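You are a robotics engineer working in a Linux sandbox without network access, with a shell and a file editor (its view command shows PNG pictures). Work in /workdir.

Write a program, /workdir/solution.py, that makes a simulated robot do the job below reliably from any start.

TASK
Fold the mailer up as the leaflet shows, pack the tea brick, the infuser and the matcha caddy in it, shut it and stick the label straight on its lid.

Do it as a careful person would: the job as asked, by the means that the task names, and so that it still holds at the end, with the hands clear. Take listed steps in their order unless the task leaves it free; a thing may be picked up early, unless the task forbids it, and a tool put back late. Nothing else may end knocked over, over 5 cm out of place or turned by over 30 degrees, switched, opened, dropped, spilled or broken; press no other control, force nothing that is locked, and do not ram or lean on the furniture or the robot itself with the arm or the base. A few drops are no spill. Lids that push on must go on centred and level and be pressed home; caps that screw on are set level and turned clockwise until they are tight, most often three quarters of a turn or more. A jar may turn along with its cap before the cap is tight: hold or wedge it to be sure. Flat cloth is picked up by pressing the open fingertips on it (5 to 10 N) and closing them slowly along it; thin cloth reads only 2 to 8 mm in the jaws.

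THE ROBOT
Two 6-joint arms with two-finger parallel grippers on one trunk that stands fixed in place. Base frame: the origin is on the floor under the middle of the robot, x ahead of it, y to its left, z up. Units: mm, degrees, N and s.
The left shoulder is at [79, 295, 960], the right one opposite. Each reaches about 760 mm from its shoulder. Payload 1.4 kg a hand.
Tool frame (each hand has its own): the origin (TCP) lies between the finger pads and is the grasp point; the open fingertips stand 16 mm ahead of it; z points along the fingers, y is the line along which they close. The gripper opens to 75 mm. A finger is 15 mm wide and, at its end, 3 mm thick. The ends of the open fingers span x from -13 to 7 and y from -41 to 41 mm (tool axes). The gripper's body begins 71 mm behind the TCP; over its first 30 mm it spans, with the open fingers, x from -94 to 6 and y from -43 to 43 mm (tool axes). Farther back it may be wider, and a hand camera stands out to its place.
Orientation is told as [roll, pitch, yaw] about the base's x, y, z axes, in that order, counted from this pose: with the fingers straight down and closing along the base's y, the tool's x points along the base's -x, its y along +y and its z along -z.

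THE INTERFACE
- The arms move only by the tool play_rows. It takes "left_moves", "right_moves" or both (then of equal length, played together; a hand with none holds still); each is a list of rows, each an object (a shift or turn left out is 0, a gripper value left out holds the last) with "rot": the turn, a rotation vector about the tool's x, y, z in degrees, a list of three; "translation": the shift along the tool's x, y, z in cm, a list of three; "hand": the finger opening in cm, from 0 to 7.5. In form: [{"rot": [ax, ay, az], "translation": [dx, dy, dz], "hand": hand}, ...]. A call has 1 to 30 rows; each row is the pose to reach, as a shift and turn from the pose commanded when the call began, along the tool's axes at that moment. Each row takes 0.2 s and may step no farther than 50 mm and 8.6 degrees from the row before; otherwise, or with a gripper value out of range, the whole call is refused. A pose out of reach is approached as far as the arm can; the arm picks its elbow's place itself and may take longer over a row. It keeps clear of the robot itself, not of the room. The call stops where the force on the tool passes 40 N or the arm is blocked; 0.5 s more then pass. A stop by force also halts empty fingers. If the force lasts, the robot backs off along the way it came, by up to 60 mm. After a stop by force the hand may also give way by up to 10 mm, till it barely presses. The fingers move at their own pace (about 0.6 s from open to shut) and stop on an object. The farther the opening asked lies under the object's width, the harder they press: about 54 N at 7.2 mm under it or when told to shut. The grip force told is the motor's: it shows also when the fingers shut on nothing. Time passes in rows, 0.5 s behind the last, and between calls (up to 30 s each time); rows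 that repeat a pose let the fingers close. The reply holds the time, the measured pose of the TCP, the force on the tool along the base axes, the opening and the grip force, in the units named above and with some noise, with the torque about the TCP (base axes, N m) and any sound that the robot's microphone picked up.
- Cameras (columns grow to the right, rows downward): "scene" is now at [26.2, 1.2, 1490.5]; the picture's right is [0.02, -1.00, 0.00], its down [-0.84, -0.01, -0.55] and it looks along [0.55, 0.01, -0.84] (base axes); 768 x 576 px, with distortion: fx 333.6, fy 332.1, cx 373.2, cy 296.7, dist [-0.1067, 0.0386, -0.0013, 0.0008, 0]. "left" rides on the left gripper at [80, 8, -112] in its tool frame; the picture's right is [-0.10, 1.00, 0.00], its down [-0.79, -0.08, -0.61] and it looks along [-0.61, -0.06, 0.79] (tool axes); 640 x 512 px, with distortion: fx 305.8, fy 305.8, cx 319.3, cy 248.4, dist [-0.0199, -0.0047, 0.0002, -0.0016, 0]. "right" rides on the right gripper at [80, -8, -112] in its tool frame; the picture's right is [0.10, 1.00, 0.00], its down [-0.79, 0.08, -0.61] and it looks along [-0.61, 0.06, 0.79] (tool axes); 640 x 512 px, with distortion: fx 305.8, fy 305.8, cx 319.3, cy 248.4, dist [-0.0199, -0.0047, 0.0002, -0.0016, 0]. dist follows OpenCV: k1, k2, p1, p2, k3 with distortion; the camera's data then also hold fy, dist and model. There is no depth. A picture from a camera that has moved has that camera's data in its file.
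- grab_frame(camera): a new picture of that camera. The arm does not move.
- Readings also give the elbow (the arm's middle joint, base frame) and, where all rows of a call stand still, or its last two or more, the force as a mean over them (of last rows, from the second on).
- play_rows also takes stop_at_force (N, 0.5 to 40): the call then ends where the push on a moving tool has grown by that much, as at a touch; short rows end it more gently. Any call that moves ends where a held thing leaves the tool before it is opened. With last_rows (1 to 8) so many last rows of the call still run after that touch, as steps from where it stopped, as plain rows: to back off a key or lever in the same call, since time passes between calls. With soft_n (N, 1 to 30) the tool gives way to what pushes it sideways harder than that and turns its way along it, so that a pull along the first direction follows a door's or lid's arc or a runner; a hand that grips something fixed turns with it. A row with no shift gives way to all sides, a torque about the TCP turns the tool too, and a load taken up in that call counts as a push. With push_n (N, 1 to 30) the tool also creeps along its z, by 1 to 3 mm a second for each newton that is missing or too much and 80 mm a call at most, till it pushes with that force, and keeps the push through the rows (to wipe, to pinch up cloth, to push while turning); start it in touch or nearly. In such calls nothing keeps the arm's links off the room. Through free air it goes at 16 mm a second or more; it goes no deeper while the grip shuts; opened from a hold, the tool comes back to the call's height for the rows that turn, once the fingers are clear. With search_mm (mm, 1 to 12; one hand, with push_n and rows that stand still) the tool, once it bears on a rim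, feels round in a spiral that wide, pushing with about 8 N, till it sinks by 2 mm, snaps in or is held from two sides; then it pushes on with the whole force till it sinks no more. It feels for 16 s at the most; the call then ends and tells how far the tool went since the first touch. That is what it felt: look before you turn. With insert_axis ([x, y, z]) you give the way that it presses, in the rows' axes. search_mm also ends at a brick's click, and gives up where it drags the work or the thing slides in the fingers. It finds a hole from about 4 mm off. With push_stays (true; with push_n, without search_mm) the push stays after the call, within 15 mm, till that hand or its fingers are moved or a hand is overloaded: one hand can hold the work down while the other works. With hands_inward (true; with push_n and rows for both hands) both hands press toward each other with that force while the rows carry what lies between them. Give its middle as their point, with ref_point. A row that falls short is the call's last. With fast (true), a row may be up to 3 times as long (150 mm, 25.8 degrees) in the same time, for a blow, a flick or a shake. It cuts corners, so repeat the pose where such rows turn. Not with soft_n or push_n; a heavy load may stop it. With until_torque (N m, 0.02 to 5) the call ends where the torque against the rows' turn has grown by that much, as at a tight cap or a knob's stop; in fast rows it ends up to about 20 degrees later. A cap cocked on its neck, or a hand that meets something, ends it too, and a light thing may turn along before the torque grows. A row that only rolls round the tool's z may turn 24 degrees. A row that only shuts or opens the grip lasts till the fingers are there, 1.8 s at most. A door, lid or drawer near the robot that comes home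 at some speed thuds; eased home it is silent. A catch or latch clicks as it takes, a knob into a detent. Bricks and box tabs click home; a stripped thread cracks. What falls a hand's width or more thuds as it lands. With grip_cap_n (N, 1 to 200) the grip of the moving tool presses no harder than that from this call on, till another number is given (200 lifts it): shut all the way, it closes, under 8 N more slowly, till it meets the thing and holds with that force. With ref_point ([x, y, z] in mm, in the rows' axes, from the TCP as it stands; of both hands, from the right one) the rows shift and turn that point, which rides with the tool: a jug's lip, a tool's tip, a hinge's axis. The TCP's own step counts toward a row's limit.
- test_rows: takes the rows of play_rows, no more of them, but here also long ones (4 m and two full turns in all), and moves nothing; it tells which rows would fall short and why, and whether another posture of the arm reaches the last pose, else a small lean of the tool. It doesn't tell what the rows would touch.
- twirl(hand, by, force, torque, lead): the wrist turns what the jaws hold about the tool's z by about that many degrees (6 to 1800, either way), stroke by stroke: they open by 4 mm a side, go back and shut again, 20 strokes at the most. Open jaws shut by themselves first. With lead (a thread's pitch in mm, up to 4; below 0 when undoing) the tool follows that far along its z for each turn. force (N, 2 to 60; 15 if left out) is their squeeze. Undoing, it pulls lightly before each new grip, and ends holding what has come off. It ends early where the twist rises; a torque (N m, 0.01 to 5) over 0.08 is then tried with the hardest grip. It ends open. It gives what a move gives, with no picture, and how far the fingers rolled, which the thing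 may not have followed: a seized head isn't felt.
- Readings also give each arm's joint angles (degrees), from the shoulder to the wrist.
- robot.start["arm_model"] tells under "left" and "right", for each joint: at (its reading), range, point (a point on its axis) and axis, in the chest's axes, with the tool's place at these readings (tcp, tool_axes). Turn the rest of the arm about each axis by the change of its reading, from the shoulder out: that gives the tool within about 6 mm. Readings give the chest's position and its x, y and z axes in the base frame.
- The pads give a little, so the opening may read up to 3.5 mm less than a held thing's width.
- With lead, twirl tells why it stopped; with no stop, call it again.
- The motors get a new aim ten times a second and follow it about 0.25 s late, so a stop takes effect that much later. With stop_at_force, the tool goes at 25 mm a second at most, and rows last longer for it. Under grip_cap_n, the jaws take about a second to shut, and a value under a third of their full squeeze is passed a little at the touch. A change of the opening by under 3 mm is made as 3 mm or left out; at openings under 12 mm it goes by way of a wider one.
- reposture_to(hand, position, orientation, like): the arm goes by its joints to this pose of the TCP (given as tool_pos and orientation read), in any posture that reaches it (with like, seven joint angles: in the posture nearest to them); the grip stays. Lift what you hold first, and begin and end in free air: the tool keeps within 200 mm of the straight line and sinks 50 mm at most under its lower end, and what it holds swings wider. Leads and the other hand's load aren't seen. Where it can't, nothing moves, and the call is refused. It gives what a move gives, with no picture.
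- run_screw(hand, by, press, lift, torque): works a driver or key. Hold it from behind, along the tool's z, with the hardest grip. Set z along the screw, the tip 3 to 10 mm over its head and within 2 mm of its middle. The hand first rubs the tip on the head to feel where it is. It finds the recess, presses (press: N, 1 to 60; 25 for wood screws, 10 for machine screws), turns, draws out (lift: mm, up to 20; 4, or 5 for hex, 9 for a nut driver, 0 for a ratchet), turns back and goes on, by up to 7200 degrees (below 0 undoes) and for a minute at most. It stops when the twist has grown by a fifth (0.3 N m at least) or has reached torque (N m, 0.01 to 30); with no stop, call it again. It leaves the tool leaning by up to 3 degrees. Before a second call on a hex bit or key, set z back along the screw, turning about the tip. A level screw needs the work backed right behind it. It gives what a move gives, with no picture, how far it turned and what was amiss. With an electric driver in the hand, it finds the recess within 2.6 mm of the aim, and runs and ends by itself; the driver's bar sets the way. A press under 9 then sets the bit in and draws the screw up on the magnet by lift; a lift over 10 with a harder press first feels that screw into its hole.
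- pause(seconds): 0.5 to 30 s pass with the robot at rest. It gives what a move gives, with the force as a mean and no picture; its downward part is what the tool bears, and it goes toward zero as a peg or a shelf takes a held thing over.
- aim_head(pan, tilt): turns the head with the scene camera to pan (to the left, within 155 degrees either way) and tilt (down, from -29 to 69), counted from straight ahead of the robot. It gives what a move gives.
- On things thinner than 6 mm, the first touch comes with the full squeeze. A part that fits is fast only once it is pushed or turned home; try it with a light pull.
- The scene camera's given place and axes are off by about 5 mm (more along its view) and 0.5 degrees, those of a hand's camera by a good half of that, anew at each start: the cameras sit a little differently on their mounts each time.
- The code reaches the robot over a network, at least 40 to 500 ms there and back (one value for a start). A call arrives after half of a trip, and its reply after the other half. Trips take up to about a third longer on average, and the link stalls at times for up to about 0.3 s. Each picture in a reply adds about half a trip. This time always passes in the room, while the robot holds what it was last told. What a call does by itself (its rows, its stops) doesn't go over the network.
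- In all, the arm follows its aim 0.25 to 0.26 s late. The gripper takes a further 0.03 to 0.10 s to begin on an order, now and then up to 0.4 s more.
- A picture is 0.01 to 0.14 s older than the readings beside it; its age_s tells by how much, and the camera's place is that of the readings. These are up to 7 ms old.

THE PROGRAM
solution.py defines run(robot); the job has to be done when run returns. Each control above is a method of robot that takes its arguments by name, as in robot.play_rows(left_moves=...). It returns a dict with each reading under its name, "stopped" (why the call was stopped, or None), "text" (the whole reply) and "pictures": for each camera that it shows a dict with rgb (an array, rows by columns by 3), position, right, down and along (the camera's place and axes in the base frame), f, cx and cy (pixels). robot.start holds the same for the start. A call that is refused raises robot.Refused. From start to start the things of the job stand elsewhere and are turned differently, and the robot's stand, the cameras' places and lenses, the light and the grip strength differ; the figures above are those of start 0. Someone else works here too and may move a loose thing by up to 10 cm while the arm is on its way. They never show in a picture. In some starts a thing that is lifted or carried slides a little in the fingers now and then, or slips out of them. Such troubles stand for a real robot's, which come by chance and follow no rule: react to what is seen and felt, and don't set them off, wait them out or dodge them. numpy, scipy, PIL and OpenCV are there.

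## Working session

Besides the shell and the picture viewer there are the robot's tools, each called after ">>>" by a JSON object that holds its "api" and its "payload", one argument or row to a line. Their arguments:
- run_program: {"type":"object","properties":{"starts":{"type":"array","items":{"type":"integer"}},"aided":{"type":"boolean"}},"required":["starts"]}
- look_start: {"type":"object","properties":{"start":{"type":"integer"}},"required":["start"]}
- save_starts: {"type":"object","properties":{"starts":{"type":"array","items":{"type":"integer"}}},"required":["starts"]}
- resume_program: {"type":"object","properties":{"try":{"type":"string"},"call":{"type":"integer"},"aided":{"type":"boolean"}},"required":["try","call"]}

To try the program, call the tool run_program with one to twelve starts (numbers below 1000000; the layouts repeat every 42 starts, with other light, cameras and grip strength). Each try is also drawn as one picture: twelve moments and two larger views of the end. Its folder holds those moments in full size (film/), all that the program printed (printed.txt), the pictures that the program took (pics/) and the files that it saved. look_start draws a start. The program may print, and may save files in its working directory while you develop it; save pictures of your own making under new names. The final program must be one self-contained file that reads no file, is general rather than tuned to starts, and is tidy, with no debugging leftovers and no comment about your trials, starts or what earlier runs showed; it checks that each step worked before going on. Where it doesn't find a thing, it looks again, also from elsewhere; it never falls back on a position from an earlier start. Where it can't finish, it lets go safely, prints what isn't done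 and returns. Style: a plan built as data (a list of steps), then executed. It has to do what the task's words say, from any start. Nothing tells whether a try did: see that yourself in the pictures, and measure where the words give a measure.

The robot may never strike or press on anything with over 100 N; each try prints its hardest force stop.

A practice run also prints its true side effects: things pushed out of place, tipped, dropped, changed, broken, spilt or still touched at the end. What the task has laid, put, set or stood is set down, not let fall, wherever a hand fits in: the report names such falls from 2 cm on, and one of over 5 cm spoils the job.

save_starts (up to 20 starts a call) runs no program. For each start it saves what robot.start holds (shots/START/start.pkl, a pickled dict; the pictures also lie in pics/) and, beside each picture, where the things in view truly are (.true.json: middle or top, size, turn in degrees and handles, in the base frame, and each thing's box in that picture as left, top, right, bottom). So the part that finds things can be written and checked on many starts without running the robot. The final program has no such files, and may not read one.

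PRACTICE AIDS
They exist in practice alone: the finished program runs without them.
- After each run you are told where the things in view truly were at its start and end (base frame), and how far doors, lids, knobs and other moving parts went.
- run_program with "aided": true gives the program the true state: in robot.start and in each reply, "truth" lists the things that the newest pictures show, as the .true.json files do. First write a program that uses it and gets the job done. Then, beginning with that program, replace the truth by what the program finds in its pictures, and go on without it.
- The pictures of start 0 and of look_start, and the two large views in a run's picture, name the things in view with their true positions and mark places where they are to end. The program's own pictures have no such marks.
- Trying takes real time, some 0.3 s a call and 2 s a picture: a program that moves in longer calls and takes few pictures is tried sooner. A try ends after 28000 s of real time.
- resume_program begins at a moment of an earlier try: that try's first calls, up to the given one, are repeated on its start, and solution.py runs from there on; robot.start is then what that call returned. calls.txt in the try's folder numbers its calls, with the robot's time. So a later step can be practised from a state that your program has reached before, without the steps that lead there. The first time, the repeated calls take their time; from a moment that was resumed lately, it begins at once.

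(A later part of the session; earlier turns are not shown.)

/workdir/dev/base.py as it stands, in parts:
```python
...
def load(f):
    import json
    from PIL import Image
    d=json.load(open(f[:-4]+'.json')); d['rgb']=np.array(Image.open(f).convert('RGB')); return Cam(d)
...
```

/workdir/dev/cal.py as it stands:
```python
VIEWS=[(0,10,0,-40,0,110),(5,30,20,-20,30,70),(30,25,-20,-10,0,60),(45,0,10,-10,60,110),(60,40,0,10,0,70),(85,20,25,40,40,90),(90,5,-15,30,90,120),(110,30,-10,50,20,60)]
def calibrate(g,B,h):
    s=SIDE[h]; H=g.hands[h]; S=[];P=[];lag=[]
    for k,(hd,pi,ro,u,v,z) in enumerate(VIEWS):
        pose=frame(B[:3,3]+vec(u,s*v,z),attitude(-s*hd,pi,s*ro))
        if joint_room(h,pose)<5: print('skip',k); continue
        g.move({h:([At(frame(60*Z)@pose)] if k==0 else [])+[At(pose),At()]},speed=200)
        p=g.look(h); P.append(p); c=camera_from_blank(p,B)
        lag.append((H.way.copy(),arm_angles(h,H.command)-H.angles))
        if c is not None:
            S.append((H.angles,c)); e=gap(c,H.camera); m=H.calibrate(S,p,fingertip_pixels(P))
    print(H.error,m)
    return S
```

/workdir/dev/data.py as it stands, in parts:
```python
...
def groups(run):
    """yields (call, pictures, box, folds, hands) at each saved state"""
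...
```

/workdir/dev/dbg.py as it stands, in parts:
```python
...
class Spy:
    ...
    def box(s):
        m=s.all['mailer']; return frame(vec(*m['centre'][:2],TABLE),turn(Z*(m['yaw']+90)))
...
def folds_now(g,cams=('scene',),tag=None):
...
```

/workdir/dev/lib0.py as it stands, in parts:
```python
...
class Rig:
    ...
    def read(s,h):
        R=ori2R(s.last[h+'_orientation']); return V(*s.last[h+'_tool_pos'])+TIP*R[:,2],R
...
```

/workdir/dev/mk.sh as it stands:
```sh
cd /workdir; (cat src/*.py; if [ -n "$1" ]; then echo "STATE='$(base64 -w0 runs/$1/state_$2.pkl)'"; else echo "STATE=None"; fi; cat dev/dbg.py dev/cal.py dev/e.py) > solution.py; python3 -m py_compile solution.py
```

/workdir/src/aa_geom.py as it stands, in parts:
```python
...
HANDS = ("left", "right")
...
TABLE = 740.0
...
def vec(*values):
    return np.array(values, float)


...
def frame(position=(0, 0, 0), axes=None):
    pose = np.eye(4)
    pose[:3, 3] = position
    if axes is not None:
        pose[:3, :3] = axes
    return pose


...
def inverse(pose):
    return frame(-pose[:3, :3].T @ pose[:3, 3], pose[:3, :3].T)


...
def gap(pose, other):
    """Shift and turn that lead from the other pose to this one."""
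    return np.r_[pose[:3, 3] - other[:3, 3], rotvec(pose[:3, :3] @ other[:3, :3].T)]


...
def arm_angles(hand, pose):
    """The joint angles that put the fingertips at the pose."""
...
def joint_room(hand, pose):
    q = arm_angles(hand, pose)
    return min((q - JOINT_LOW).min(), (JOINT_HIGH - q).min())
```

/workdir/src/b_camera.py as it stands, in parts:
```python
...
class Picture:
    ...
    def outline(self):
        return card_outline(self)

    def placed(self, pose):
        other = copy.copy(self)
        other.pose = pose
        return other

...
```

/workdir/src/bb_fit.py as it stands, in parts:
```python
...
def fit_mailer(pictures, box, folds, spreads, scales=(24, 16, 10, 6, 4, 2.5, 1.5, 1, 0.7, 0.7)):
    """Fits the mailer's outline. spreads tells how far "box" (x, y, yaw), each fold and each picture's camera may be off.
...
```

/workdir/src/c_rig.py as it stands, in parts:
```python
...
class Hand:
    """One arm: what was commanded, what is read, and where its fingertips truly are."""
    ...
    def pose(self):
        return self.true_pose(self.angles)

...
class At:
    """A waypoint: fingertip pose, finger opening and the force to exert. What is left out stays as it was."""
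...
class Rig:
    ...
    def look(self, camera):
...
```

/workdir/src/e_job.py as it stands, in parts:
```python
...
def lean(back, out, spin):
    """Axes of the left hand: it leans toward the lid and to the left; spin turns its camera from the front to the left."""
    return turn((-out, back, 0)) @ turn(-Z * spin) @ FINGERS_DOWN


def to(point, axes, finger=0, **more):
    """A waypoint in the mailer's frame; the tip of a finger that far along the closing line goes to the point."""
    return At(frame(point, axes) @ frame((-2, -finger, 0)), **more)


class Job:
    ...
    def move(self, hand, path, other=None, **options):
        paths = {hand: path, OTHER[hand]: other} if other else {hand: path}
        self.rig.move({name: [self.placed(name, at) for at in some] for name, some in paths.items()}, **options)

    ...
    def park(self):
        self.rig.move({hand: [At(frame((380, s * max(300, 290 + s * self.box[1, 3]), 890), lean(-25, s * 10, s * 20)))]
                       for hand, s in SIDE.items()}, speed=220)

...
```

```bash
cd /workdir && cat dev/data.py dev/t13.py dev/all.py dev/mont.py dev/model.py dev/opt.py; ls runs | tail -70 | tr '\n' ' '; ls runs/006_start1 runs/006_start1/pics; cat runs/062_start1/log.txt
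```

```text
exec(open('/workdir/dev/all.py').read())
import os,time
from PIL import Image
NAMES={'front':'front wall','back':'back wall','lid':'lid','tuck':'tuck flap',**{f'{s} {a}':f'{s} {b}' for s in HANDS for a,b in (('front ear','front ear'),('back ear','back ear'),('outer','outer wall'),('top','wall top'),('inner','inner wall'),('wing','lid wing'))}}
def spot(x,y,yaw): return frame((x,y,TABLE),turn(Z*yaw))
def pic(f):
    d=json.load(open(f[:-4]+'.json')); d['rgb']=np.array(Image.open(f).convert('RGB')); p=Picture(d); p.file=f; p.cam=f[:-4].split('_')[-1]; return p
def groups(run):
    """yields (call, pictures, box, folds, hands) at each saved state"""
    d=f'/workdir/runs/{run}'; calls={int(l.split()[0]):l.split()[3] for l in open(d+'/calls.txt') if l[0].isdigit()}
    fs=sorted(glob.glob(d+'/pics/*.png'),key=lambda f:int(f.split('/')[-1].split('_')[0])); G=[n for n,c in calls.items() if c=='grab_frame']
    M=dict(zip(G[::-1],fs[::-1]))
    for n in sorted(M):
        if not os.path.exists(f'{d}/state_{n}.pkl'): continue
        S=pickle.load(open(f'{d}/state_{n}.pkl','rb')); A=S['all']; P={}; k=n; H={}
        for h in HANDS: H[h]=Hand.__new__(Hand); H[h].__dict__.update(S['hands'][h])
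        while k in M:
            p=pic(M[k]); k-=1
            if p.cam in H: p.pose=H[p.cam].camera
            P.setdefault(p.cam,p)
        m=A['mailer']
        if m['tilt']<2: yield n,P,spot(*m['centre'][:2],m['yaw']+90),{k:A['mailer '+v]['now'] for k,v in NAMES.items() if 'mailer '+v in A},H
def draw(p,cam,box,folds,name,zoom=1):
    v=p.placed(cam); im=cv2.resize(p.rgb,None,fx=zoom,fy=zoom,interpolation=cv2.INTER_CUBIC)
    for px,c in ((p.outline[0],(0,255,0)),(silhouette(v,panel_poses(box,folds))[1],(255,0,0))):
        px=np.round((px[p.shows(px,1)]+.5)*zoom-.5).astype(int); im[px[:,1],px[:,0]]=c
    Image.fromarray(im).save(name)
exec(open('/workdir/dev/data.py').read())
for run in sys.argv[1:]:
  for n,P,B,F,H in groups(run):
    for h,p in P.items():
        t=time.time(); r,u,sh=fit_mailer([p],B,F,{p:vec(6,6,6,1.5,1.5,1.5),'lid':3,'tuck':10,'left wing':5,'right wing':5})
        draw(p,r[p],B,r,f'/tmp/f_{run[:3]}_{n}_{h}.png')
        if h in H: e=gap(r[p]@inverse(H[h].camera)@H[h].pose,H[h].pose); q=H[h].angles.round()
        else: e=gap(r[p],p.pose); q=''
        print(n,h[0],q,e,u[p],f'{sh[0]:.2f} {time.time()-t:.1f}s')
import glob,pickle,sys,json
for f in sorted(glob.glob('/workdir/src/*.py'))+['/workdir/dev/model.py']: exec(compile(open(f).read(),f,'exec'))
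np.set_printoptions(precision=1,suppress=True,linewidth=170)
import sys
from PIL import Image, ImageDraw
# usage: mont.py cols width [crop=l,t,r,b] files...
cols=int(sys.argv[1]); w=int(sys.argv[2]); fs=sys.argv[3:]; crop=None
if fs[0].startswith('crop='): crop=tuple(map(int,fs[0][5:].split(','))); fs=fs[1:]
ims=[]
for f in fs:
    a=Image.open(f).convert('RGB')
    if a.size==(640,512): a=a.rotate(180).crop((0,100,640,512))
    elif crop: a=a.crop(crop)
    a=a.resize((w,int(a.size[1]*w/a.size[0])),Image.LANCZOS); ImageDraw.Draw(a).text((3,3),f.split('/')[-1][:-4],fill=(255,255,0)); ims.append(a)
h=max(a.size[1] for a in ims)
im=Image.new('RGB',(cols*w,h*((len(ims)+cols-1)//cols)))
for i,a in enumerate(ims): im.paste(a,((i%cols)*w,(i//cols)*h))
im.save('/tmp/a.png')
from scipy.spatial import ConvexHull
import itertools
def boxpts(x,y,z): return np.array(list(itertools.product(x,y,z)),float)
def cyl(c,ax,r,l0,l1,n=12):
    ax=unit(ax); a=unit(np.cross(ax,(0.3,0.5,0.81))); b=np.cross(ax,a); t=np.arange(n)*360/n
    ring=r*(np.outer(cos(t),a)+np.outer(sin(t),b)); return np.vstack([c+ring+l*ax for l in (l0,l1)])
FING=np.vstack([boxpts((-2,6),(0,2.5),(0,)),boxpts((-13,7),(0,4),(-10,)),boxpts((-76,3),(0,22),(-70,))])
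def hand_parts(h,grip):
    s=SIDE[h]
    return dict(fa=FING+(0,grip/2,0),fb=(FING+(0,grip/2,0))*(1,-1,1),
      slide=boxpts((-86,3),(-max(grip/2+22,40),max(grip/2+22,40)),(-72,-84)),body=boxpts((-92,4),(-43,43),(-87,-110)),
      motor=cyl(vec(-44,0,0),Z,31,-110,-212),cam=boxpts((66,96),(8*s-14,8*s+14),(-122,-154)),stalk=np.vstack([boxpts((80,),(8*s-5,8*s+5),(-135,-145)),boxpts((-20,),(-5,5),(-135,-145))]))
def _samples(poly):
    poly=np.array(poly,float); e=along_edges([poly],4)[0]; lo,hi=poly.min(0),poly.max(0)
    G=np.stack(np.meshgrid(np.arange(lo[0]+3,hi[0],7),np.arange(lo[1]+3,hi[1],7)),-1).reshape(-1,2)
    G=G[[cv2.pointPolygonTest(np.float32(poly),tuple(map(float,g)),False)>0 for g in G]]
    P=np.vstack([poly,e,G]); return np.c_[P,np.full(len(P),1.4)]
PSAMP={k:_samples(v[3]) for k,v in PANELS.items()}
import functools
@functools.lru_cache(None)
def hulls(h,grip):
    out={}
    for k,v in hand_parts(h,grip).items():
        c=ConvexHull(v); E=np.unique(np.round(c.equations,4),axis=0)
        pts=np.vstack([v]+[v[a]+np.outer((0.25,.5,.75),v[b]-v[a]) for s in c.simplices for a,b in ((s[0],s[1]),(s[1],s[2]),(s[0],s[2])) if np.linalg.norm(v[a]-v[b])>35])
        out[k]=(E,np.unique(np.round(pts,1),axis=0))
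    return out
def to_hand(h,grip,pose,pts):
    L=carry(inverse(pose),pts); return {k:(L@E[:,:3].T+E[:,3]).max(1).min() for k,(E,_) in hulls(h,round(grip)).items()}
def arm_spheres(h,pose):
    q=arm_angles(h,pose); _,(sh,el,cu,wr,mo)=arm_chain(h,q)
    S=[(cu,48),(wr,33),(wr+0.8*(mo-wr),38),((cu+wr)/2+0.5*(mo-wr),35)]+[(cu+t*(el-cu),38) for t in (.2,.4,.6,.8,1)]
    return np.array([s[0] for s in S]),np.array([s[1] for s in S])
def box_sd(P,lo,hi):
    d=np.maximum(vec(*lo)-P,P-vec(*hi)); return np.linalg.norm(np.maximum(d,0),axis=1)+np.minimum(d.max(1),0)
def clear(h,pose,grip,B,folds=None,other=None,feeder=250):
    """world pose; returns dict of clearances"""
    H=hulls(h,round(grip)); body=carry(pose,np.vstack([p for k,(E,p) in H.items() if k[0]!='f'])); C,r=arm_spheres(h,pose); o={}
    q=arm_angles(h,pose); m=np.minimum(q-JOINT_LOW,JOINT_HIGH-q); o['J%d'%(m.argmin()+1)]=m.min()
    o['table']=min(body[:,2].min(),(C[:,2]-r).min())-TABLE
    P=np.vstack([body,C[:4]]); R=np.r_[np.zeros(len(body)),r[:4]]
    o['plate']=(box_sd(P,(-200,-400,800),(165,400,862))-R).min()-9
    y=B[1,3]; o['feeder']=(box_sd(P,(260,y-feeder-170,700),(620,y-feeder,817))-R).min()
    o['tray']=(box_sd(P,(220,y+245,700),(660,y+520,770))-R).min()
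    if folds is not None:
        for k in PANELS:
            W=carry(B@panel_pose(k,folds),PSAMP[k]); d=to_hand(h,grip,pose,W); d['wrist']=(np.linalg.norm(W[:,None]-C,axis=2)-r).min(); p=min(d,key=d.get); o[k+'/'+p]=d[p]-1.4
    if other is not None:
        op,og=other; oh=OTHER[h]; C2,r2=arm_spheres(oh,op)
        d=[(np.linalg.norm(C[:,None]-C2,axis=2)-r[:,None]-r2).min()]
        for (a,ag,ap),(b,bg,bp,c,rr) in (((h,grip,pose),(oh,og,op,C2,r2)),((oh,og,op),(h,grip,pose,C,r))):
            A=carry(ap,np.vstack([p for E,p in hulls(a,round(ag)).values()]))
            d.append(min(to_hand(b,bg,bp,A).values())); d.append((np.linalg.norm(A[:,None]-c,axis=2)-rr).min())
        o['arm']=min(d)
    return o
def brief(o,lim=10): return ' '.join(f'{k}={v:.0f}' for k,v in sorted(o.items(),key=lambda t:t[1]) if v<lim)
def world(h,B,pose):
    M=np.eye(4) if h=='left' else MIRROR
    return B@M@pose@M
def worst(h,pose,grip,boxes,folds=None,skip=(),feeder=260,other=None):
    w=(99,'')
    for x,y,yaw in boxes:
        B=frame((x,y,TABLE),turn(Z*yaw))
        o=clear(h,world(h,B,pose),grip,B,folds,other and (world(OTHER[h],B,other[0]),other[1]),feeder=feeder); folds=None
        o={k:v for k,v in o.items() if not k.startswith(skip)}
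        k=min(o,key=o.get); w=min(w,(round(o[k]),f'{k}@{y}'))
    return w
def touch(pose,grip,name,folds,h='left'):
    d=to_hand(h,grip,pose,carry(panel_pose(name,folds),PSAMP[name])); p=min(d,key=d.get); return d[p]-1.4,p
def sweep(path,name,folds,boxes,holder=None,by=None,n=6):
    """follows a left-hand path in the box frame, pushing one crease along"""
    f=dict(folds); f.setdefault(name,0); last=path[0].after(At(None,0,0))
    for at in path:
        at=at.after(last); w=(99,''); part=''
        for k in range(n):
            p=between(last.pose,at.pose,(k+1)/n)
            while f[name]<185 and (t:=touch(p,at.grip,by or name,f))[0]<0: f[name]+=2; part=t[1]
            if k%2:
                for h in HANDS: w=min(w,(*worst(h,p,at.grip,boxes[h],f if h=='left' else None,skip=((by or name)+'/f',),other=None if holder is None else (holder,0),feeder=250 if h=="left" else 320),h[0]))
        print(at.pose[:3,3].round(),f[name],part,w); last=at
exec(open('/workdir/dev/all.py').read())
def cloud(folds,names): return np.vstack([carry(panel_pose(n,folds),PSAMP[n]) for n in names])
def spot(x,y,yaw): return frame((x,y,TABLE),turn(Z*yaw))
def body_cloud(h,pose,grip,B):
    """the other hand (pose given as a left-hand pose), in the left-hand box frame"""
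    W=world(h,B,pose); C,r=arm_spheres(h,W); D=unit(np.random.RandomState(0).randn(60,3))
    P=np.vstack([carry(W,np.vstack([p for E,p in hulls(h,round(grip)).values()]))]+[c+rr*D for c,rr in zip(C[:4],r)])
    return carry(inverse(B),P)
def score(pose,grip,clouds,boxes,tray=300,floor=0):
    o={}; grip=5*round(grip/5); H=hulls('left',grip); I=inverse(pose)
    body=carry(pose,np.vstack([p for k,(E,p) in H.items() if k[0]!='f']))
    o['table']=body[:,2].min()-floor; o['tray']=box_sd(body,(-200,tray,-50),(250,600,28)).min()
    Cs=[]
    for b in boxes:
        B=spot(*b); W=B@pose; q=arm_angles('left',W); m=np.minimum(q-JOINT_LOW,JOINT_HIGH-q); o[f'J{m.argmin()+1}@{b[1]}']=m.min()+3
        C,r=arm_spheres('left',W); Cs.append(carry(inverse(B),C[:4]))
        o[f'plate@{b[1]}']=min(box_sd(carry(B,body),(-200,-400,800),(165,400,862)).min(),(box_sd(C[:4],(-200,-400,800),(165,400,862))-r[:4]).min())-9
        o[f'wtable@{b[1]}']=(C[:,2]-r).min()-TABLE-28
    Cs=np.vstack(Cs); r=np.tile(r[:4],len(boxes))
    for n,(P,bonus) in clouds.items():
        L=carry(I,P); o[n+'/wrist']=(np.linalg.norm(P[::3,None]-Cs,axis=2)-r).min()-8
        for k,(E,pts) in H.items():
            near=L[((L>pts.min(0)-25)&(L<pts.max(0)+25)).all(1)]
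            if len(near): o[n+'/'+k]=(near@E[:,:3].T+E[:,3]).max(1).min()-1.4+bonus
    return o
def least(o): k=min(o,key=o.get); return round(float(o[k]),1),k
def search(f,x0,step,n=600,seed=0):
    rs=np.random.RandomState(seed); x=np.array(x0,float); best=f(x)
    for i in range(n):
        d=rs.randn(*x.shape)*step*(1-0.8*i/n)
        if x.ndim==2: k=rs.randint(len(x)); d=d[k]*np.exp(-((np.arange(len(x))-k)/rs.choice([.3,1,2]))**2)[:,None]
        v=f(x+d)
        if v<best: x,best=x+d,v
    return x
002_start4 003_start1 004_start1 004_start16 004_start9 005_start1 006_start1 007_start1 008_start1 009_start1 010_start1 011_start1 012_start1 013_start1 014_start1 015_start1 016_start1 017_start1 018_start1 019_start1 020_start1 021_start1 022_start1 023_start1 024_start1 025_start1 026_start1 027_start1 028_start1 029_start1 030_start1 031_start1 032_start1 033_start1 034_start1 035_start1 036_start1 037_start1 038_start1 039_start1 040_start1 041_start1 042_start1 043_start1 044_start1 045_start1 046_start1 047_start1 048_start1 049_start1 050_start1 051_start1 052_start1 053_start1 054_start1 055_start1 056_start1 057_start1 058_start1 059_start1 060_start1 061_start1 062_start1 runs/006_start1:
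calls.txt
film
film.png
pics
printed.txt
solution.py
state_31.pkl
state_42.pkl
state_52.pkl

runs/006_start1/pics:
000_left.json
000_left.png
000_right.json
000_right.png
000_scene.json
000_scene.png
003_left.json
003_left.png
006_left.json
006_left.png
009_left.json
009_left.png
011_left.json
011_left.png
014_left.json
014_left.png
016_left.json
016_left.png
019_left.json
019_left.png
023_right.json
023_right.png
025_right.json
025_right.png
028_right.json
028_right.png
030_right.json
030_right.png
033_right.json
033_right.png
035_right.json
035_right.png
038_right.json
038_right.png
052_right.json
052_right.png
054_right.json
054_right.png
057_right.json
057_right.png
059_right.json
059_right.png
061_right.json
061_right.png
064_right.json
064_right.png
066_right.json
066_right.png
    l[ 5 288 151]d[-2 -1 1]F[ 0 -0 -2]g56.1 r[ -47 -120  13]d[-37 -34 -49]F[ 0 -1 2]g49.5
305 held f=89 b=91 l=34 t=60 li=97 lw=85 rbe=90 ro=90 rt=81 ri=98 rw=85 (388, 32, 741, 3, 0)
    l[-38 -1 118]d[2 1 5]F[ 3 -4 1]g18.0 r[ -48 -121  12]d[-38 -34 -49]F[-1 -1 -0]g49.5
309 flap f=89 b=90 l=51 t=62 lo=90 lt=82 lw=88 ro=90 rt=81 ri=98 rw=88 (400, 31, 741, 3, 0)
    l[-33 -1 108]d[6 1 5]F[-0 1 6]g18.0 r[ -60 -123  11]d[-50 -36 -51]F[-1 -1 2]g49.5
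313 flap f=89 b=91 l=53 t=78 lfe=90 lt=82 lw=88 ro=90 rt=81 ri=98 rw=88 (406, 31, 741, 4, 0)
    l[-22  1 107]d[12 3 11]F[-0 1 5]g18.0 r[ -66 -123  10]d[-56 -37 -52]F[ 3 -0 -0]g49.5
317 flap f=89 b=90 l=54 t=79 lfe=90 lt=82 lw=88 ro=90 rt=81 ri=98 rw=88 (417, 29, 741, 0, 0)
    l[-22 -0 99]d[15 1 15]F[-0 0 5]g18.0 r[ -67 -124  10]d[-57 -37 -52]F[-1 -1 1]g49.5
321 flap f=89 b=90 l=57 t=81 lfe=90 lt=82 lw=88 ro=90 rt=81 ri=98 rw=88 (420, 29, 741, 1, 0)
    l[-27 -1 86]d[14 1 18]F[-0 -0 6]g18.0 r[ -67 -124  10]d[-57 -37 -52]F[-0 -0 2]g49.5
325 flap f=89 b=90 l=62 t=81 lfe=90 lo=90 lt=82 li=97 lw=88 ro=90 rt=81 ri=98 rw=88 (420, 29, 741, 1, 0)
    l[-73 -2 116]d[-1 -1 1]F[-1 0 -3]g18.0 r[ -58 -123  10]d[-48 -36 -51]F[-2 -0 1]g49.5
329 free f=89 b=91 l=36 t=60 lfe=90 lt=82 lw=86 ro=90 rt=81 ri=98 rw=86 (421, 29, 741, 1, 0)
    l[-59 23 31]d[-23 25 -26]F[-0 1 3]g0.0 r[ -11 -130 102]d[-1 -1 0]F[ 0 -0 -2]g49.5
335 pressed f=90 b=91 l=42 t=70 lfe=90 lt=82 li=97 lw=87 ro=90 rt=81 ri=98 rw=87 (423, 33, 741, 1, 0)
338 locate f=89 b=91 l=43 lfe=90 lo=90 lt=82 li=97 lw=87 ro=90 rt=81 rw=87 (423, 33, 741, 1, 0)
SAVED 338 shut t=559 real=115
    l[-40 288 150]d[-2 -2 -0]F[-4 -2 -3]g0.0 r[ -49 -332 151]d[ 0 -0 1]F[-0 0 -3]g49.5
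341  f=89 b=91 l=43 lfe=90 lo=90 lt=82 li=97 lw=87 ro=90 rt=81 ri=98 rw=87 (423, 33, 741, 1, 0)
```

View /workdir/start0/pics/000_scene.png

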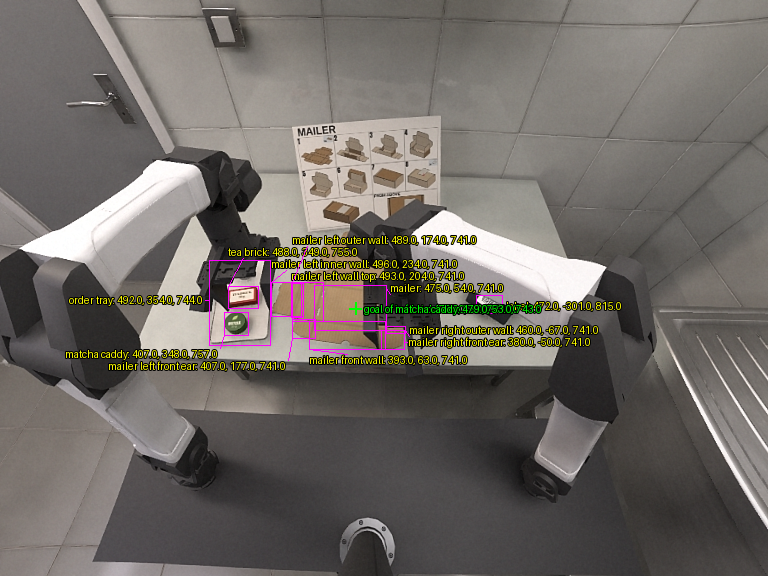

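```bash
cd /workdir && cat > dev/t14.py <<'E'
exec(open('/workdir/dev/data.py').read())
out=[]
for run in sys.argv[2:]:
  try:
   for n,P,B,F,H in groups(run):
    for h,p in P.items():
        if h not in H or len(p.outline[0])<150: continue
        try: r,u,sh=fit_mailer([p],B,F,{p:vec(8,8,8,2,2,2),'lid':2,'tuck':10,'left wing':5,'right wing':5})
        except Exception as e: continue
        out.append(dict(run=run,n=n,h=h,q=H[h].angles,way=H[h].way,push=H[h].push,cam=r[p],u=u[p],sh=sh[0],H=H[h].__dict__,grip=H[h].opening))
  except Exception as e: print(run,e)
pickle.dump(out,open(sys.argv[1],'wb'))
E
export OMP_NUM_THREADS=1; (timeout 500 python3 dev/t14.py /tmp/s1.pkl 05{0,1,2,3,4,5}_start1 038_start1 &  timeout 500 python3 dev/t14.py /tmp/s2.pkl 05{6,7,8,9}_start1 06{0,1,2}_start1; wait); cat dev/t6.py | head -50; cat runs/006_start1/printed.txt | head -30
```

```text
exec(open('t5.py').read().split('for s in (1,9,16)')[0])
sets=[]
for s in (1,9,16):
  for h in ('left','right'):
    L=[d for d in D if d['s']==s and d['h']==h and d['fr']>.6]; a=Arm(L[0]['model'])
    med=np.median([d['x'] for d in L],0); L=[d for d in L if np.abs(d['x']-med)[3:].max()<3]
    for d in L:
        r=d['read']; d['R']=ori2R(r[h+'_orientation']); d['p']=np.array(r[h+'_tool_pos']); d['q']=np.array(r[h+'_joint angles'])[J]; d['g']=grav(a,d['q']); C=Cam(d['pic'])
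        d['qc']=a.ik(d['cmd'][0]-16*d['cmd'][1][:,2],d['cmd'][1],d['q'])[0]; d['qr']=a.ik(d['p'],d['R'],d['q'])[0]
        F=moved(C,d['x'],C.p); pt=F.p+F.R@C.R.T@(d['p']-C.p); Rt=F.R@C.R.T@d['R']
        d['qt']=a.ik(pt,Rt,d['q'])[0]; qm=(d['qt']+d['qr'])/2
        d['J']=a.jac(qm)*np.r_[[np.pi/180]*3,1,1,1][:,None]; d['y']=np.r_[pt-d['p'],d['x'][3:]]; d['P'],d['A']=a.fk(qm)[2:]
    sets.append((s,h,L))
def tw(d,P,A): return np.array([np.r_[np.cross(x,d['p']-P)*np.pi/180,x] for x in A]).T
def tr(A): return np.array([np.r_[x,0,0,0] for x in A]).T
def un(v): return v/np.linalg.norm(v)
F=dict(off=(lambda d:d['J'],3),camt=(lambda d:tr(d['R'].T),2.5),camr=(lambda d:tw(d,d['p']+d['R']@[80,0,-112],d['R'].T),.3),
 blank=(lambda d:np.c_[tr(np.eye(3)),.4*tw(d,np.array([400,0,740]),np.eye(3)[2:])],.4),
 gain=(lambda d:d['J']*d['dq']/50,1),quad=(lambda d:d['J']*(d['dq']/50)**2,1),cub=(lambda d:d['J']*(d['dq']/50)**3,.3),
 sin1=(lambda d:np.c_[d['J']*np.sin(np.radians(d['q'])),d['J']*np.cos(np.radians(d['q']))],1),
 sin2=(lambda d:np.c_[d['J']*np.sin(2*np.radians(d['q'])),d['J']*np.cos(2*np.radians(d['q']))],.5),
 sag=(lambda d:d['J']*d['g']*[1,.2,.2,1,1,1],.7),play=(lambda d:d['J']*np.tanh(d['g']/.05),.2),fric=(lambda d:d['J']*np.sign(d['qc']-d['qr']),.15),
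 base=(lambda d:np.c_[3*tr(np.eye(3)),tw(d,d['P'][0],np.eye(3))],.7),
 link=(lambda d:tr([un(d['P'][i+1]-d['P'][i]) for i in (1,2,3,4)]),2),
 tilt=(lambda d:np.hstack([tw(d,d['P'][i],[un(d['P'][i]-d['P'][i-1]),np.cross(d['A'][i],un(d['P'][i]-d['P'][i-1]))]) for i in (1,2,3,4,5)]),.3))
sig=np.r_[.6,.6,.6,.15,.15,.15]
def test(names,show=False):
    o=[]
    for s,h,L in sets:
        qm=np.mean([d['q'] for d in L],0)
        for d in L: d['dq']=d['q']-qm
        X=np.array([np.hstack([F[n][0](d)*F[n][1] for n in names]) for d in L])/sig[:,None]; Y=np.array([d['y'] for d in L])/sig; E=[]
        H=np.einsum('nij,nik->njk',X,X); b=np.einsum('nij,ni->nj',X,Y)
        for i in range(len(L)):
            w=np.linalg.solve(H.sum(0)-H[i]+np.eye(X.shape[2]),b.sum(0)-b[i]); E.append((Y[i]-X[i]@w)*sig)
        E=np.array(E); o+=[np.sqrt((E[:,:3]**2).mean()),np.sqrt((E[:,3:]**2).mean())]
        if show:
            k=0; print(s,h,end=' ')
            for n in names:
                m=F[n][0](L[0]).shape[1]
                if n in show: print(n,w[k:k+m]*F[n][1],end=' ')
                k+=m
            print()
    return np.array(o)
cur=['off','camt','camr','blank']; print(test(cur))
for it in range(5):
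    R={n:test(cur+[n]) for n in F if n not in cur}; sc={n:round(float(r[::2].mean()+4*r[1::2].mean()),2) for n,r in R.items()}; n=min(sc,key=sc.get); cur.append(n); print(sc); print(n,R[n])
test(cur[:7],['off','camt']+cur[4:7])
skip 6
[-0.6  0.9  0.3  3.8  0.9  1.  -1.2 -0.4 -0.2 -0.3 -0.3 -0.  19.8 -0.2 -2.2  0.1 -1.  -0.1  1.7  0.8 -4.9 -0.1  0.3  0.1  0.   0.1] [1.4 0.2 1.6 0.7 1.4 0.6 0.5]
skip 6
[-0.4  0.9  0.7  0.1 -0.  -1.4 -1.1 -0.3 -0.3 -0.3 -0.3 -0.1  3.5  5.   0.2 -0.  -1.2 -0.  -0.1 -0.   1.  -0.3 -0.1 -0.3  0.   0.1] [1.4 0.6 0.4 0.5 0.8 0.6 0.4]
SAVED 31  t=50 real=117
   l aim[20. 50.  6.] at[17.6 51.   7. ] F[0.8 0.7 2.2] g0.0
   r aim[-122.  -60.    6.] at[-123.   -62.8    3.9] F[ 0.3 -0.4  2.1] g0.0
   l aim[20. 50.  3.] at[18.  50.6  6.7] F[-1.3  2.   3.3] g0.0
   r aim[-122.  -60.    3.] at[-122.9  -62.5    3. ] F[-1.5 -1.3  7. ] g0.0
   l aim[20. 50. -0.] at[20.4 48.7  6.5] F[0.1 2.4 8.3] g0.0
   r aim[-122.  -60.   -0.] at[-122.9  -62.6    2.7] F[-2.8 -3.9 13.1] g0.0
   l aim[20. 50. -3.] at[21.6 46.9  5.9] F[-0.9  3.   6.4] g0.0
   r aim[-122.  -60.   -3.] at[-123.   -62.8    2.4] F[-5.5 -4.7 19.2] g0.0
   l aim[20. 50. -6.] at[23.1 44.9  5.6] F[-2.9  4.1  7.9] g0.0
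   r aim[-122.  -60.   -6.] at[-122.6  -63.3    2.1] F[-8.6 -6.  26.7] g0.0
   l aim[ 20.  50. -15.] at[27.1 40.5  5. ] F[-6.5  5.5 11.8] g0.0
   r aim[-114.  -60.   -3.] at[-121.6  -63.5    2. ] F[-12.1  -7.1  26.3] g0.0
   r aim[-108.  -60.   -3.] at[-121.3  -64.1    1.7] F[-13.4  -7.2  26.3] g0.0
   r aim[-102.  -60.   -3.] at[-120.7  -64.2    1.5] F[-15.5  -7.3  30.3] g0.0
  [42]   ([400.0, -43.0, 741.0], -89.0, 0)
SAVED 42  t=61 real=150
   r aim[-101.  -60.    5.] at[-120.4  -64.2    3. ] F[-7.5 -1.8  5. ] g0.0
  [44]   ([400.0, -43.0, 741.0], -89.0, 0)
   r aim[-99. -60.  15.] at[-100.   -57.7   17.3] F[-0.7  1.2 -2.4] g0.0
  [46]   ([400.0, -44.0, 741.0], -89.0, 0)
   r aim[-92. -60.  28.] at[-90.8 -58.7  29.9] F[-0.9  0.6 -2.1] g0.0
  [48]   ([400.0, -44.0, 741.0], -89.0, 0)
   r aim[-78. -60.  40.] at[-78.7 -59.6  41.4] F[-1.5  0.4 -2.5] g0.0
  [50]   ([400.0, -44.0, 741.0], -89.0, 0)
   r aim[-58. -60.  45.] at[-59.3 -60.8  43.3] F[-5.3 -1.9  0.3] g0.0
```

```bash
cd /workdir && cat > dev/t15.py <<'E'
exec(open('/workdir/dev/data.py').read())
D=pickle.load(open('/tmp/s1.pkl','rb'))+pickle.load(open('/tmp/s2.pkl','rb'))
for h in HANDS:
    L=[d for d in D if d['h']==h and d['sh']>0.75 and np.linalg.norm(d['push'])<0.1 and d['u'][:3].max()<2.5]
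    L.sort(key=lambda d:d['q'][0]); last=None
    for d in L:
        if last is not None and np.abs(d['q']-last).max()<3: continue
        last=d['q']
        H=Hand.__new__(Hand); H.__dict__.update(d['H']); T=d['cam']@inverse(H.camera)@H.pose
        print(h[0],d['run'][:3],d['n'],d['q'].round(),d['way'][0].round(),'e',gap(T,H.pose),'dq',arm_angles(h,T)-d['q'],f"{d['sh']:.2f} {d['u'][:3].max():.1f}")
E
python3 dev/t15.py
```

```text
l 056 206 [-44.  29. 104.  21.  12. -46.] -1.0 e [-0.5  0.9  0.5 -0.5  0.2  0.1] dq [ 1.5  2.8 -3.1  4.4  0.4  3. ] 0.77 0.6
l 053 144 [-43.  19. 119.  14.  18. -44.] -1.0 e [-1.4  1.3 -0.6 -0.1 -0.4  0.7] dq [ 1.2  2.8 -2.2  3.2  1.3  2.5] 0.75 1.9
l 051 134 [-43.  29. 117.   6.  17. -41.] 1.0 e [-0.5 -0.7 -2.6 -0.   0.9 -0.3] dq [ 1.6  3.6 -4.1  5.1 -0.   3.5] 0.76 2.0
l 053 148 [-41.  15. 120.  17.  17. -42.] 1.0 e [-3.4 -1.   0.1  0.4 -0.9  0.8] dq [ 0.3  2.9 -2.2  3.3  2.3  1.8] 0.75 2.0
l 050 138 [-40.  28. 119.   6.  19. -48.] 1.0 e [ 0.9  0.4 -4.  -0.5  1.1 -0.6] dq [ 2.   3.8 -4.   4.4 -0.7  4. ] 0.88 1.2
l 056 224 [-37.  36. 108.  14. -20.  46.] -1.0 e [ 0.2  1.9  0.2 -0.3  0.8  0.3] dq [ 1.5  3.3 -4.9  7.2  0.5  2.9] 0.81 0.9
l 051 122 [-36.  28. 125.  -4. -32.  44.] -1.0 e [ 0.1  2.3  0.5 -0.2 -0.1  1. ] dq [ 1.4  2.5 -3.2  5.8  1.1  2.4] 0.86 0.5
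l 052 127 [-36.  27. 128.  -6. -31.  42.] -1.0 e [ 0.8  3.2  0.4 -0.4 -0.2  0.3] dq [ 1.8  2.7 -3.5  6.4  0.4  3.5] 0.86 0.5
l 056 222 [-34.  27. 106.  27. -21.  49.] -1.0 e [-0.3  2.3  0.8 -0.1  0.2  0.7] dq [ 1.   3.2 -4.1  5.9  1.2  2.2] 0.82 1.0
l 056 238 [-31.  25. 108.  28. -22.  52.] -1.0 e [ 0.2  2.9  0.4 -0.  -0.1  0.7] dq [ 0.9  3.2 -3.9  5.5  1.3  2.2] 0.88 0.8
l 056 240 [-30.  33. 114.  15. -22.  53.] -1.0 e [ 0.9  2.3  0.1 -0.2  0.3  0.4] dq [ 1.1  3.2 -4.7  6.7  0.9  2.7] 0.79 0.9
l 057 275 [-21.  21. 145. -60. -28.  77.] -1.0 e [ 2.5  5.2  0.8 -0.6  0.1  0.2] dq [ 1.2  3.  -4.3  6.3 -1.   1.7] 0.96 1.6
l 054 218 [-19.  24. 145. -66. -31.  77.] -1.0 e [ 2.7  4.3  0.9 -0.2  0.1  0.1] dq [ 0.9  2.6 -4.6  7.3 -0.7  1.9] 0.97 1.8
l 057 273 [-14.  31.  80.  50. -48.  64.] -1.0 e [ 2.   7.4 -0.4  0.   0.6  0.9] dq [ 0.2  5.  -7.   7.5  1.2  1.9] 0.97 2.5
l 054 216 [-13.  28.  87.  45. -50.  66.] -1.0 e [ 3.1  7.1 -1.5  0.   1.   1.1] dq [ 0.2  5.2 -6.9  7.3  1.1  1.6] 0.99 2.1
l 054 206 [ -2.  25. 109.  25. -58.  59.] -1.0 e [ 4.7  7.2 -3.  -0.1  1.6  1.2] dq [-0.2  5.5 -7.1  7.6  1.1  1.1] 0.94 1.9
l 038 143 [  6.  -7. 128.  29. -13.  21.] 1.0 e [-4.1 10.4 -2.7 -0.1 -1.2  1. ] dq [ 0.1  3.1 -0.9  1.2  0.5  1.7] 0.83 2.0
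l 053 189 [ 20.  -4. 130.  27. -20.  32.] 1.0 e [-4.5  8.   1.   0.3 -0.2  1.6] dq [-1.7  3.3 -2.5  2.8  1.5 -0.3] 0.84 2.5
r 056 249 [ -6.  -2. 124.  33.  12. -21.] -1.0 e [ 0.6 -9.2  0.3  0.1 -0.1 -0.6] dq [-0.3  0.6 -0.3  0.3  0.2 -1.5] 0.96 2.5
r 054 192 [ 11.  23. 117.   6.  53. -48.] 1.0 e [ 2.3 -5.6  0.6  0.2  0.1 -0.5] dq [-0.2  0.4 -0.3  0.5 -0.4 -1. ] 0.96 1.5
r 057 249 [ 12.  37.  90.  37.  55. -48.] 1.0 e [ 3.2 -5.2  0.2  0.3  0.4 -0.2] dq [-0.2  1.1 -1.6  1.6 -0.1 -1.5] 0.91 1.6
r 062 335 [ 15.  21. 117.  28.  49. -71.] -1.0 e [ 3.6 -4.1  2.5 -0.8  0.3  1.9] dq [ 0.1  1.9 -3.8  5.3 -0.8 -4.3] 0.87 2.4
r 053 162 [ 38.  32. 120.   0.  31. -42.] 1.0 e [ 0.6 -2.   0.3 -0.   0.8  0.3] dq [-0.8  1.  -1.7  2.7 -0.1 -2.2] 0.80 0.8
```

```bash
cd /workdir && cat > dev/e.py <<'E'
WIDE=[((-40,0,110),(-10,0,0)),((-20,30,70),(-30,20,5)),((-10,0,60),(-25,-10,30)),((-10,60,110),(0,10,45)),((10,0,70),(-20,35,60)),((40,40,90),(0,30,90)),((30,90,120),(10,10,90)),((50,20,60),(5,30,110)),
 ((-55,35,60),(0,30,90)),((-90,34,50),(-35,35,90)),((40,130,60),(-10,50,0)),((60,100,110),(0,55,0)),((20,90,50),(-48,24,-12)),((0,55,50),(-50,5,-6)),((-20,200,70),(-25,45,-10)),((-10,89,60),(-28,0,0)),
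 ((-10,89,60),(0,50,90)),((0,160,110),(0,50,90)),((0,200,130),(-5,30,90)),((0,260,150),(-10,25,90)),((-20,290,150),(-25,10,20)),((30,330,150),(-15,20,70)),((80,200,130),(0,40,70)),((70,110,130),(-20,60,40)),
 ((40,50,170),(-55,30,60)),((120,0,80),(-15,10,20)),((0,-60,80),(-25,10,0)),((-60,180,100),(-20,20,45))]
def go(j):
    g=j.rig; j.park(); p=g.look('scene'); B=g.robot.box(); out=[]; j.box=frame(B[:3,3])
    for h in HANDS:
        H=g.hands[h]
        for k in np.random.RandomState(1).permutation(len(WIDE)):
            pt,l=WIDE[k]; pose=j.placed(h,to(pt,lean(*l))).pose
            if h=='right' and pt[1]>150: pose[2,3]=max(pose[2,3],TABLE+130)
            if joint_room(h,pose)<4: print('skip',h,k); continue
            try:
                g.move({h:[At(frame(40*Z)@H.goal),At(frame(40*Z)@pose),At(pose),At()]},speed=220)
            except Trouble as e: print(h,k,e); continue
            q=g.look(h); q.outline
            out.append(dict(h=h,k=k,pic=dict(q.__dict__),H=dict(H.__dict__)))
        j.park()
    pickle.dump(dict(B=B,scene=p.__dict__,views=out),open('wide.pkl','wb')); folds_now(g,tag='end')
E
sh dev/mk.sh
```

```text
(no output)
```

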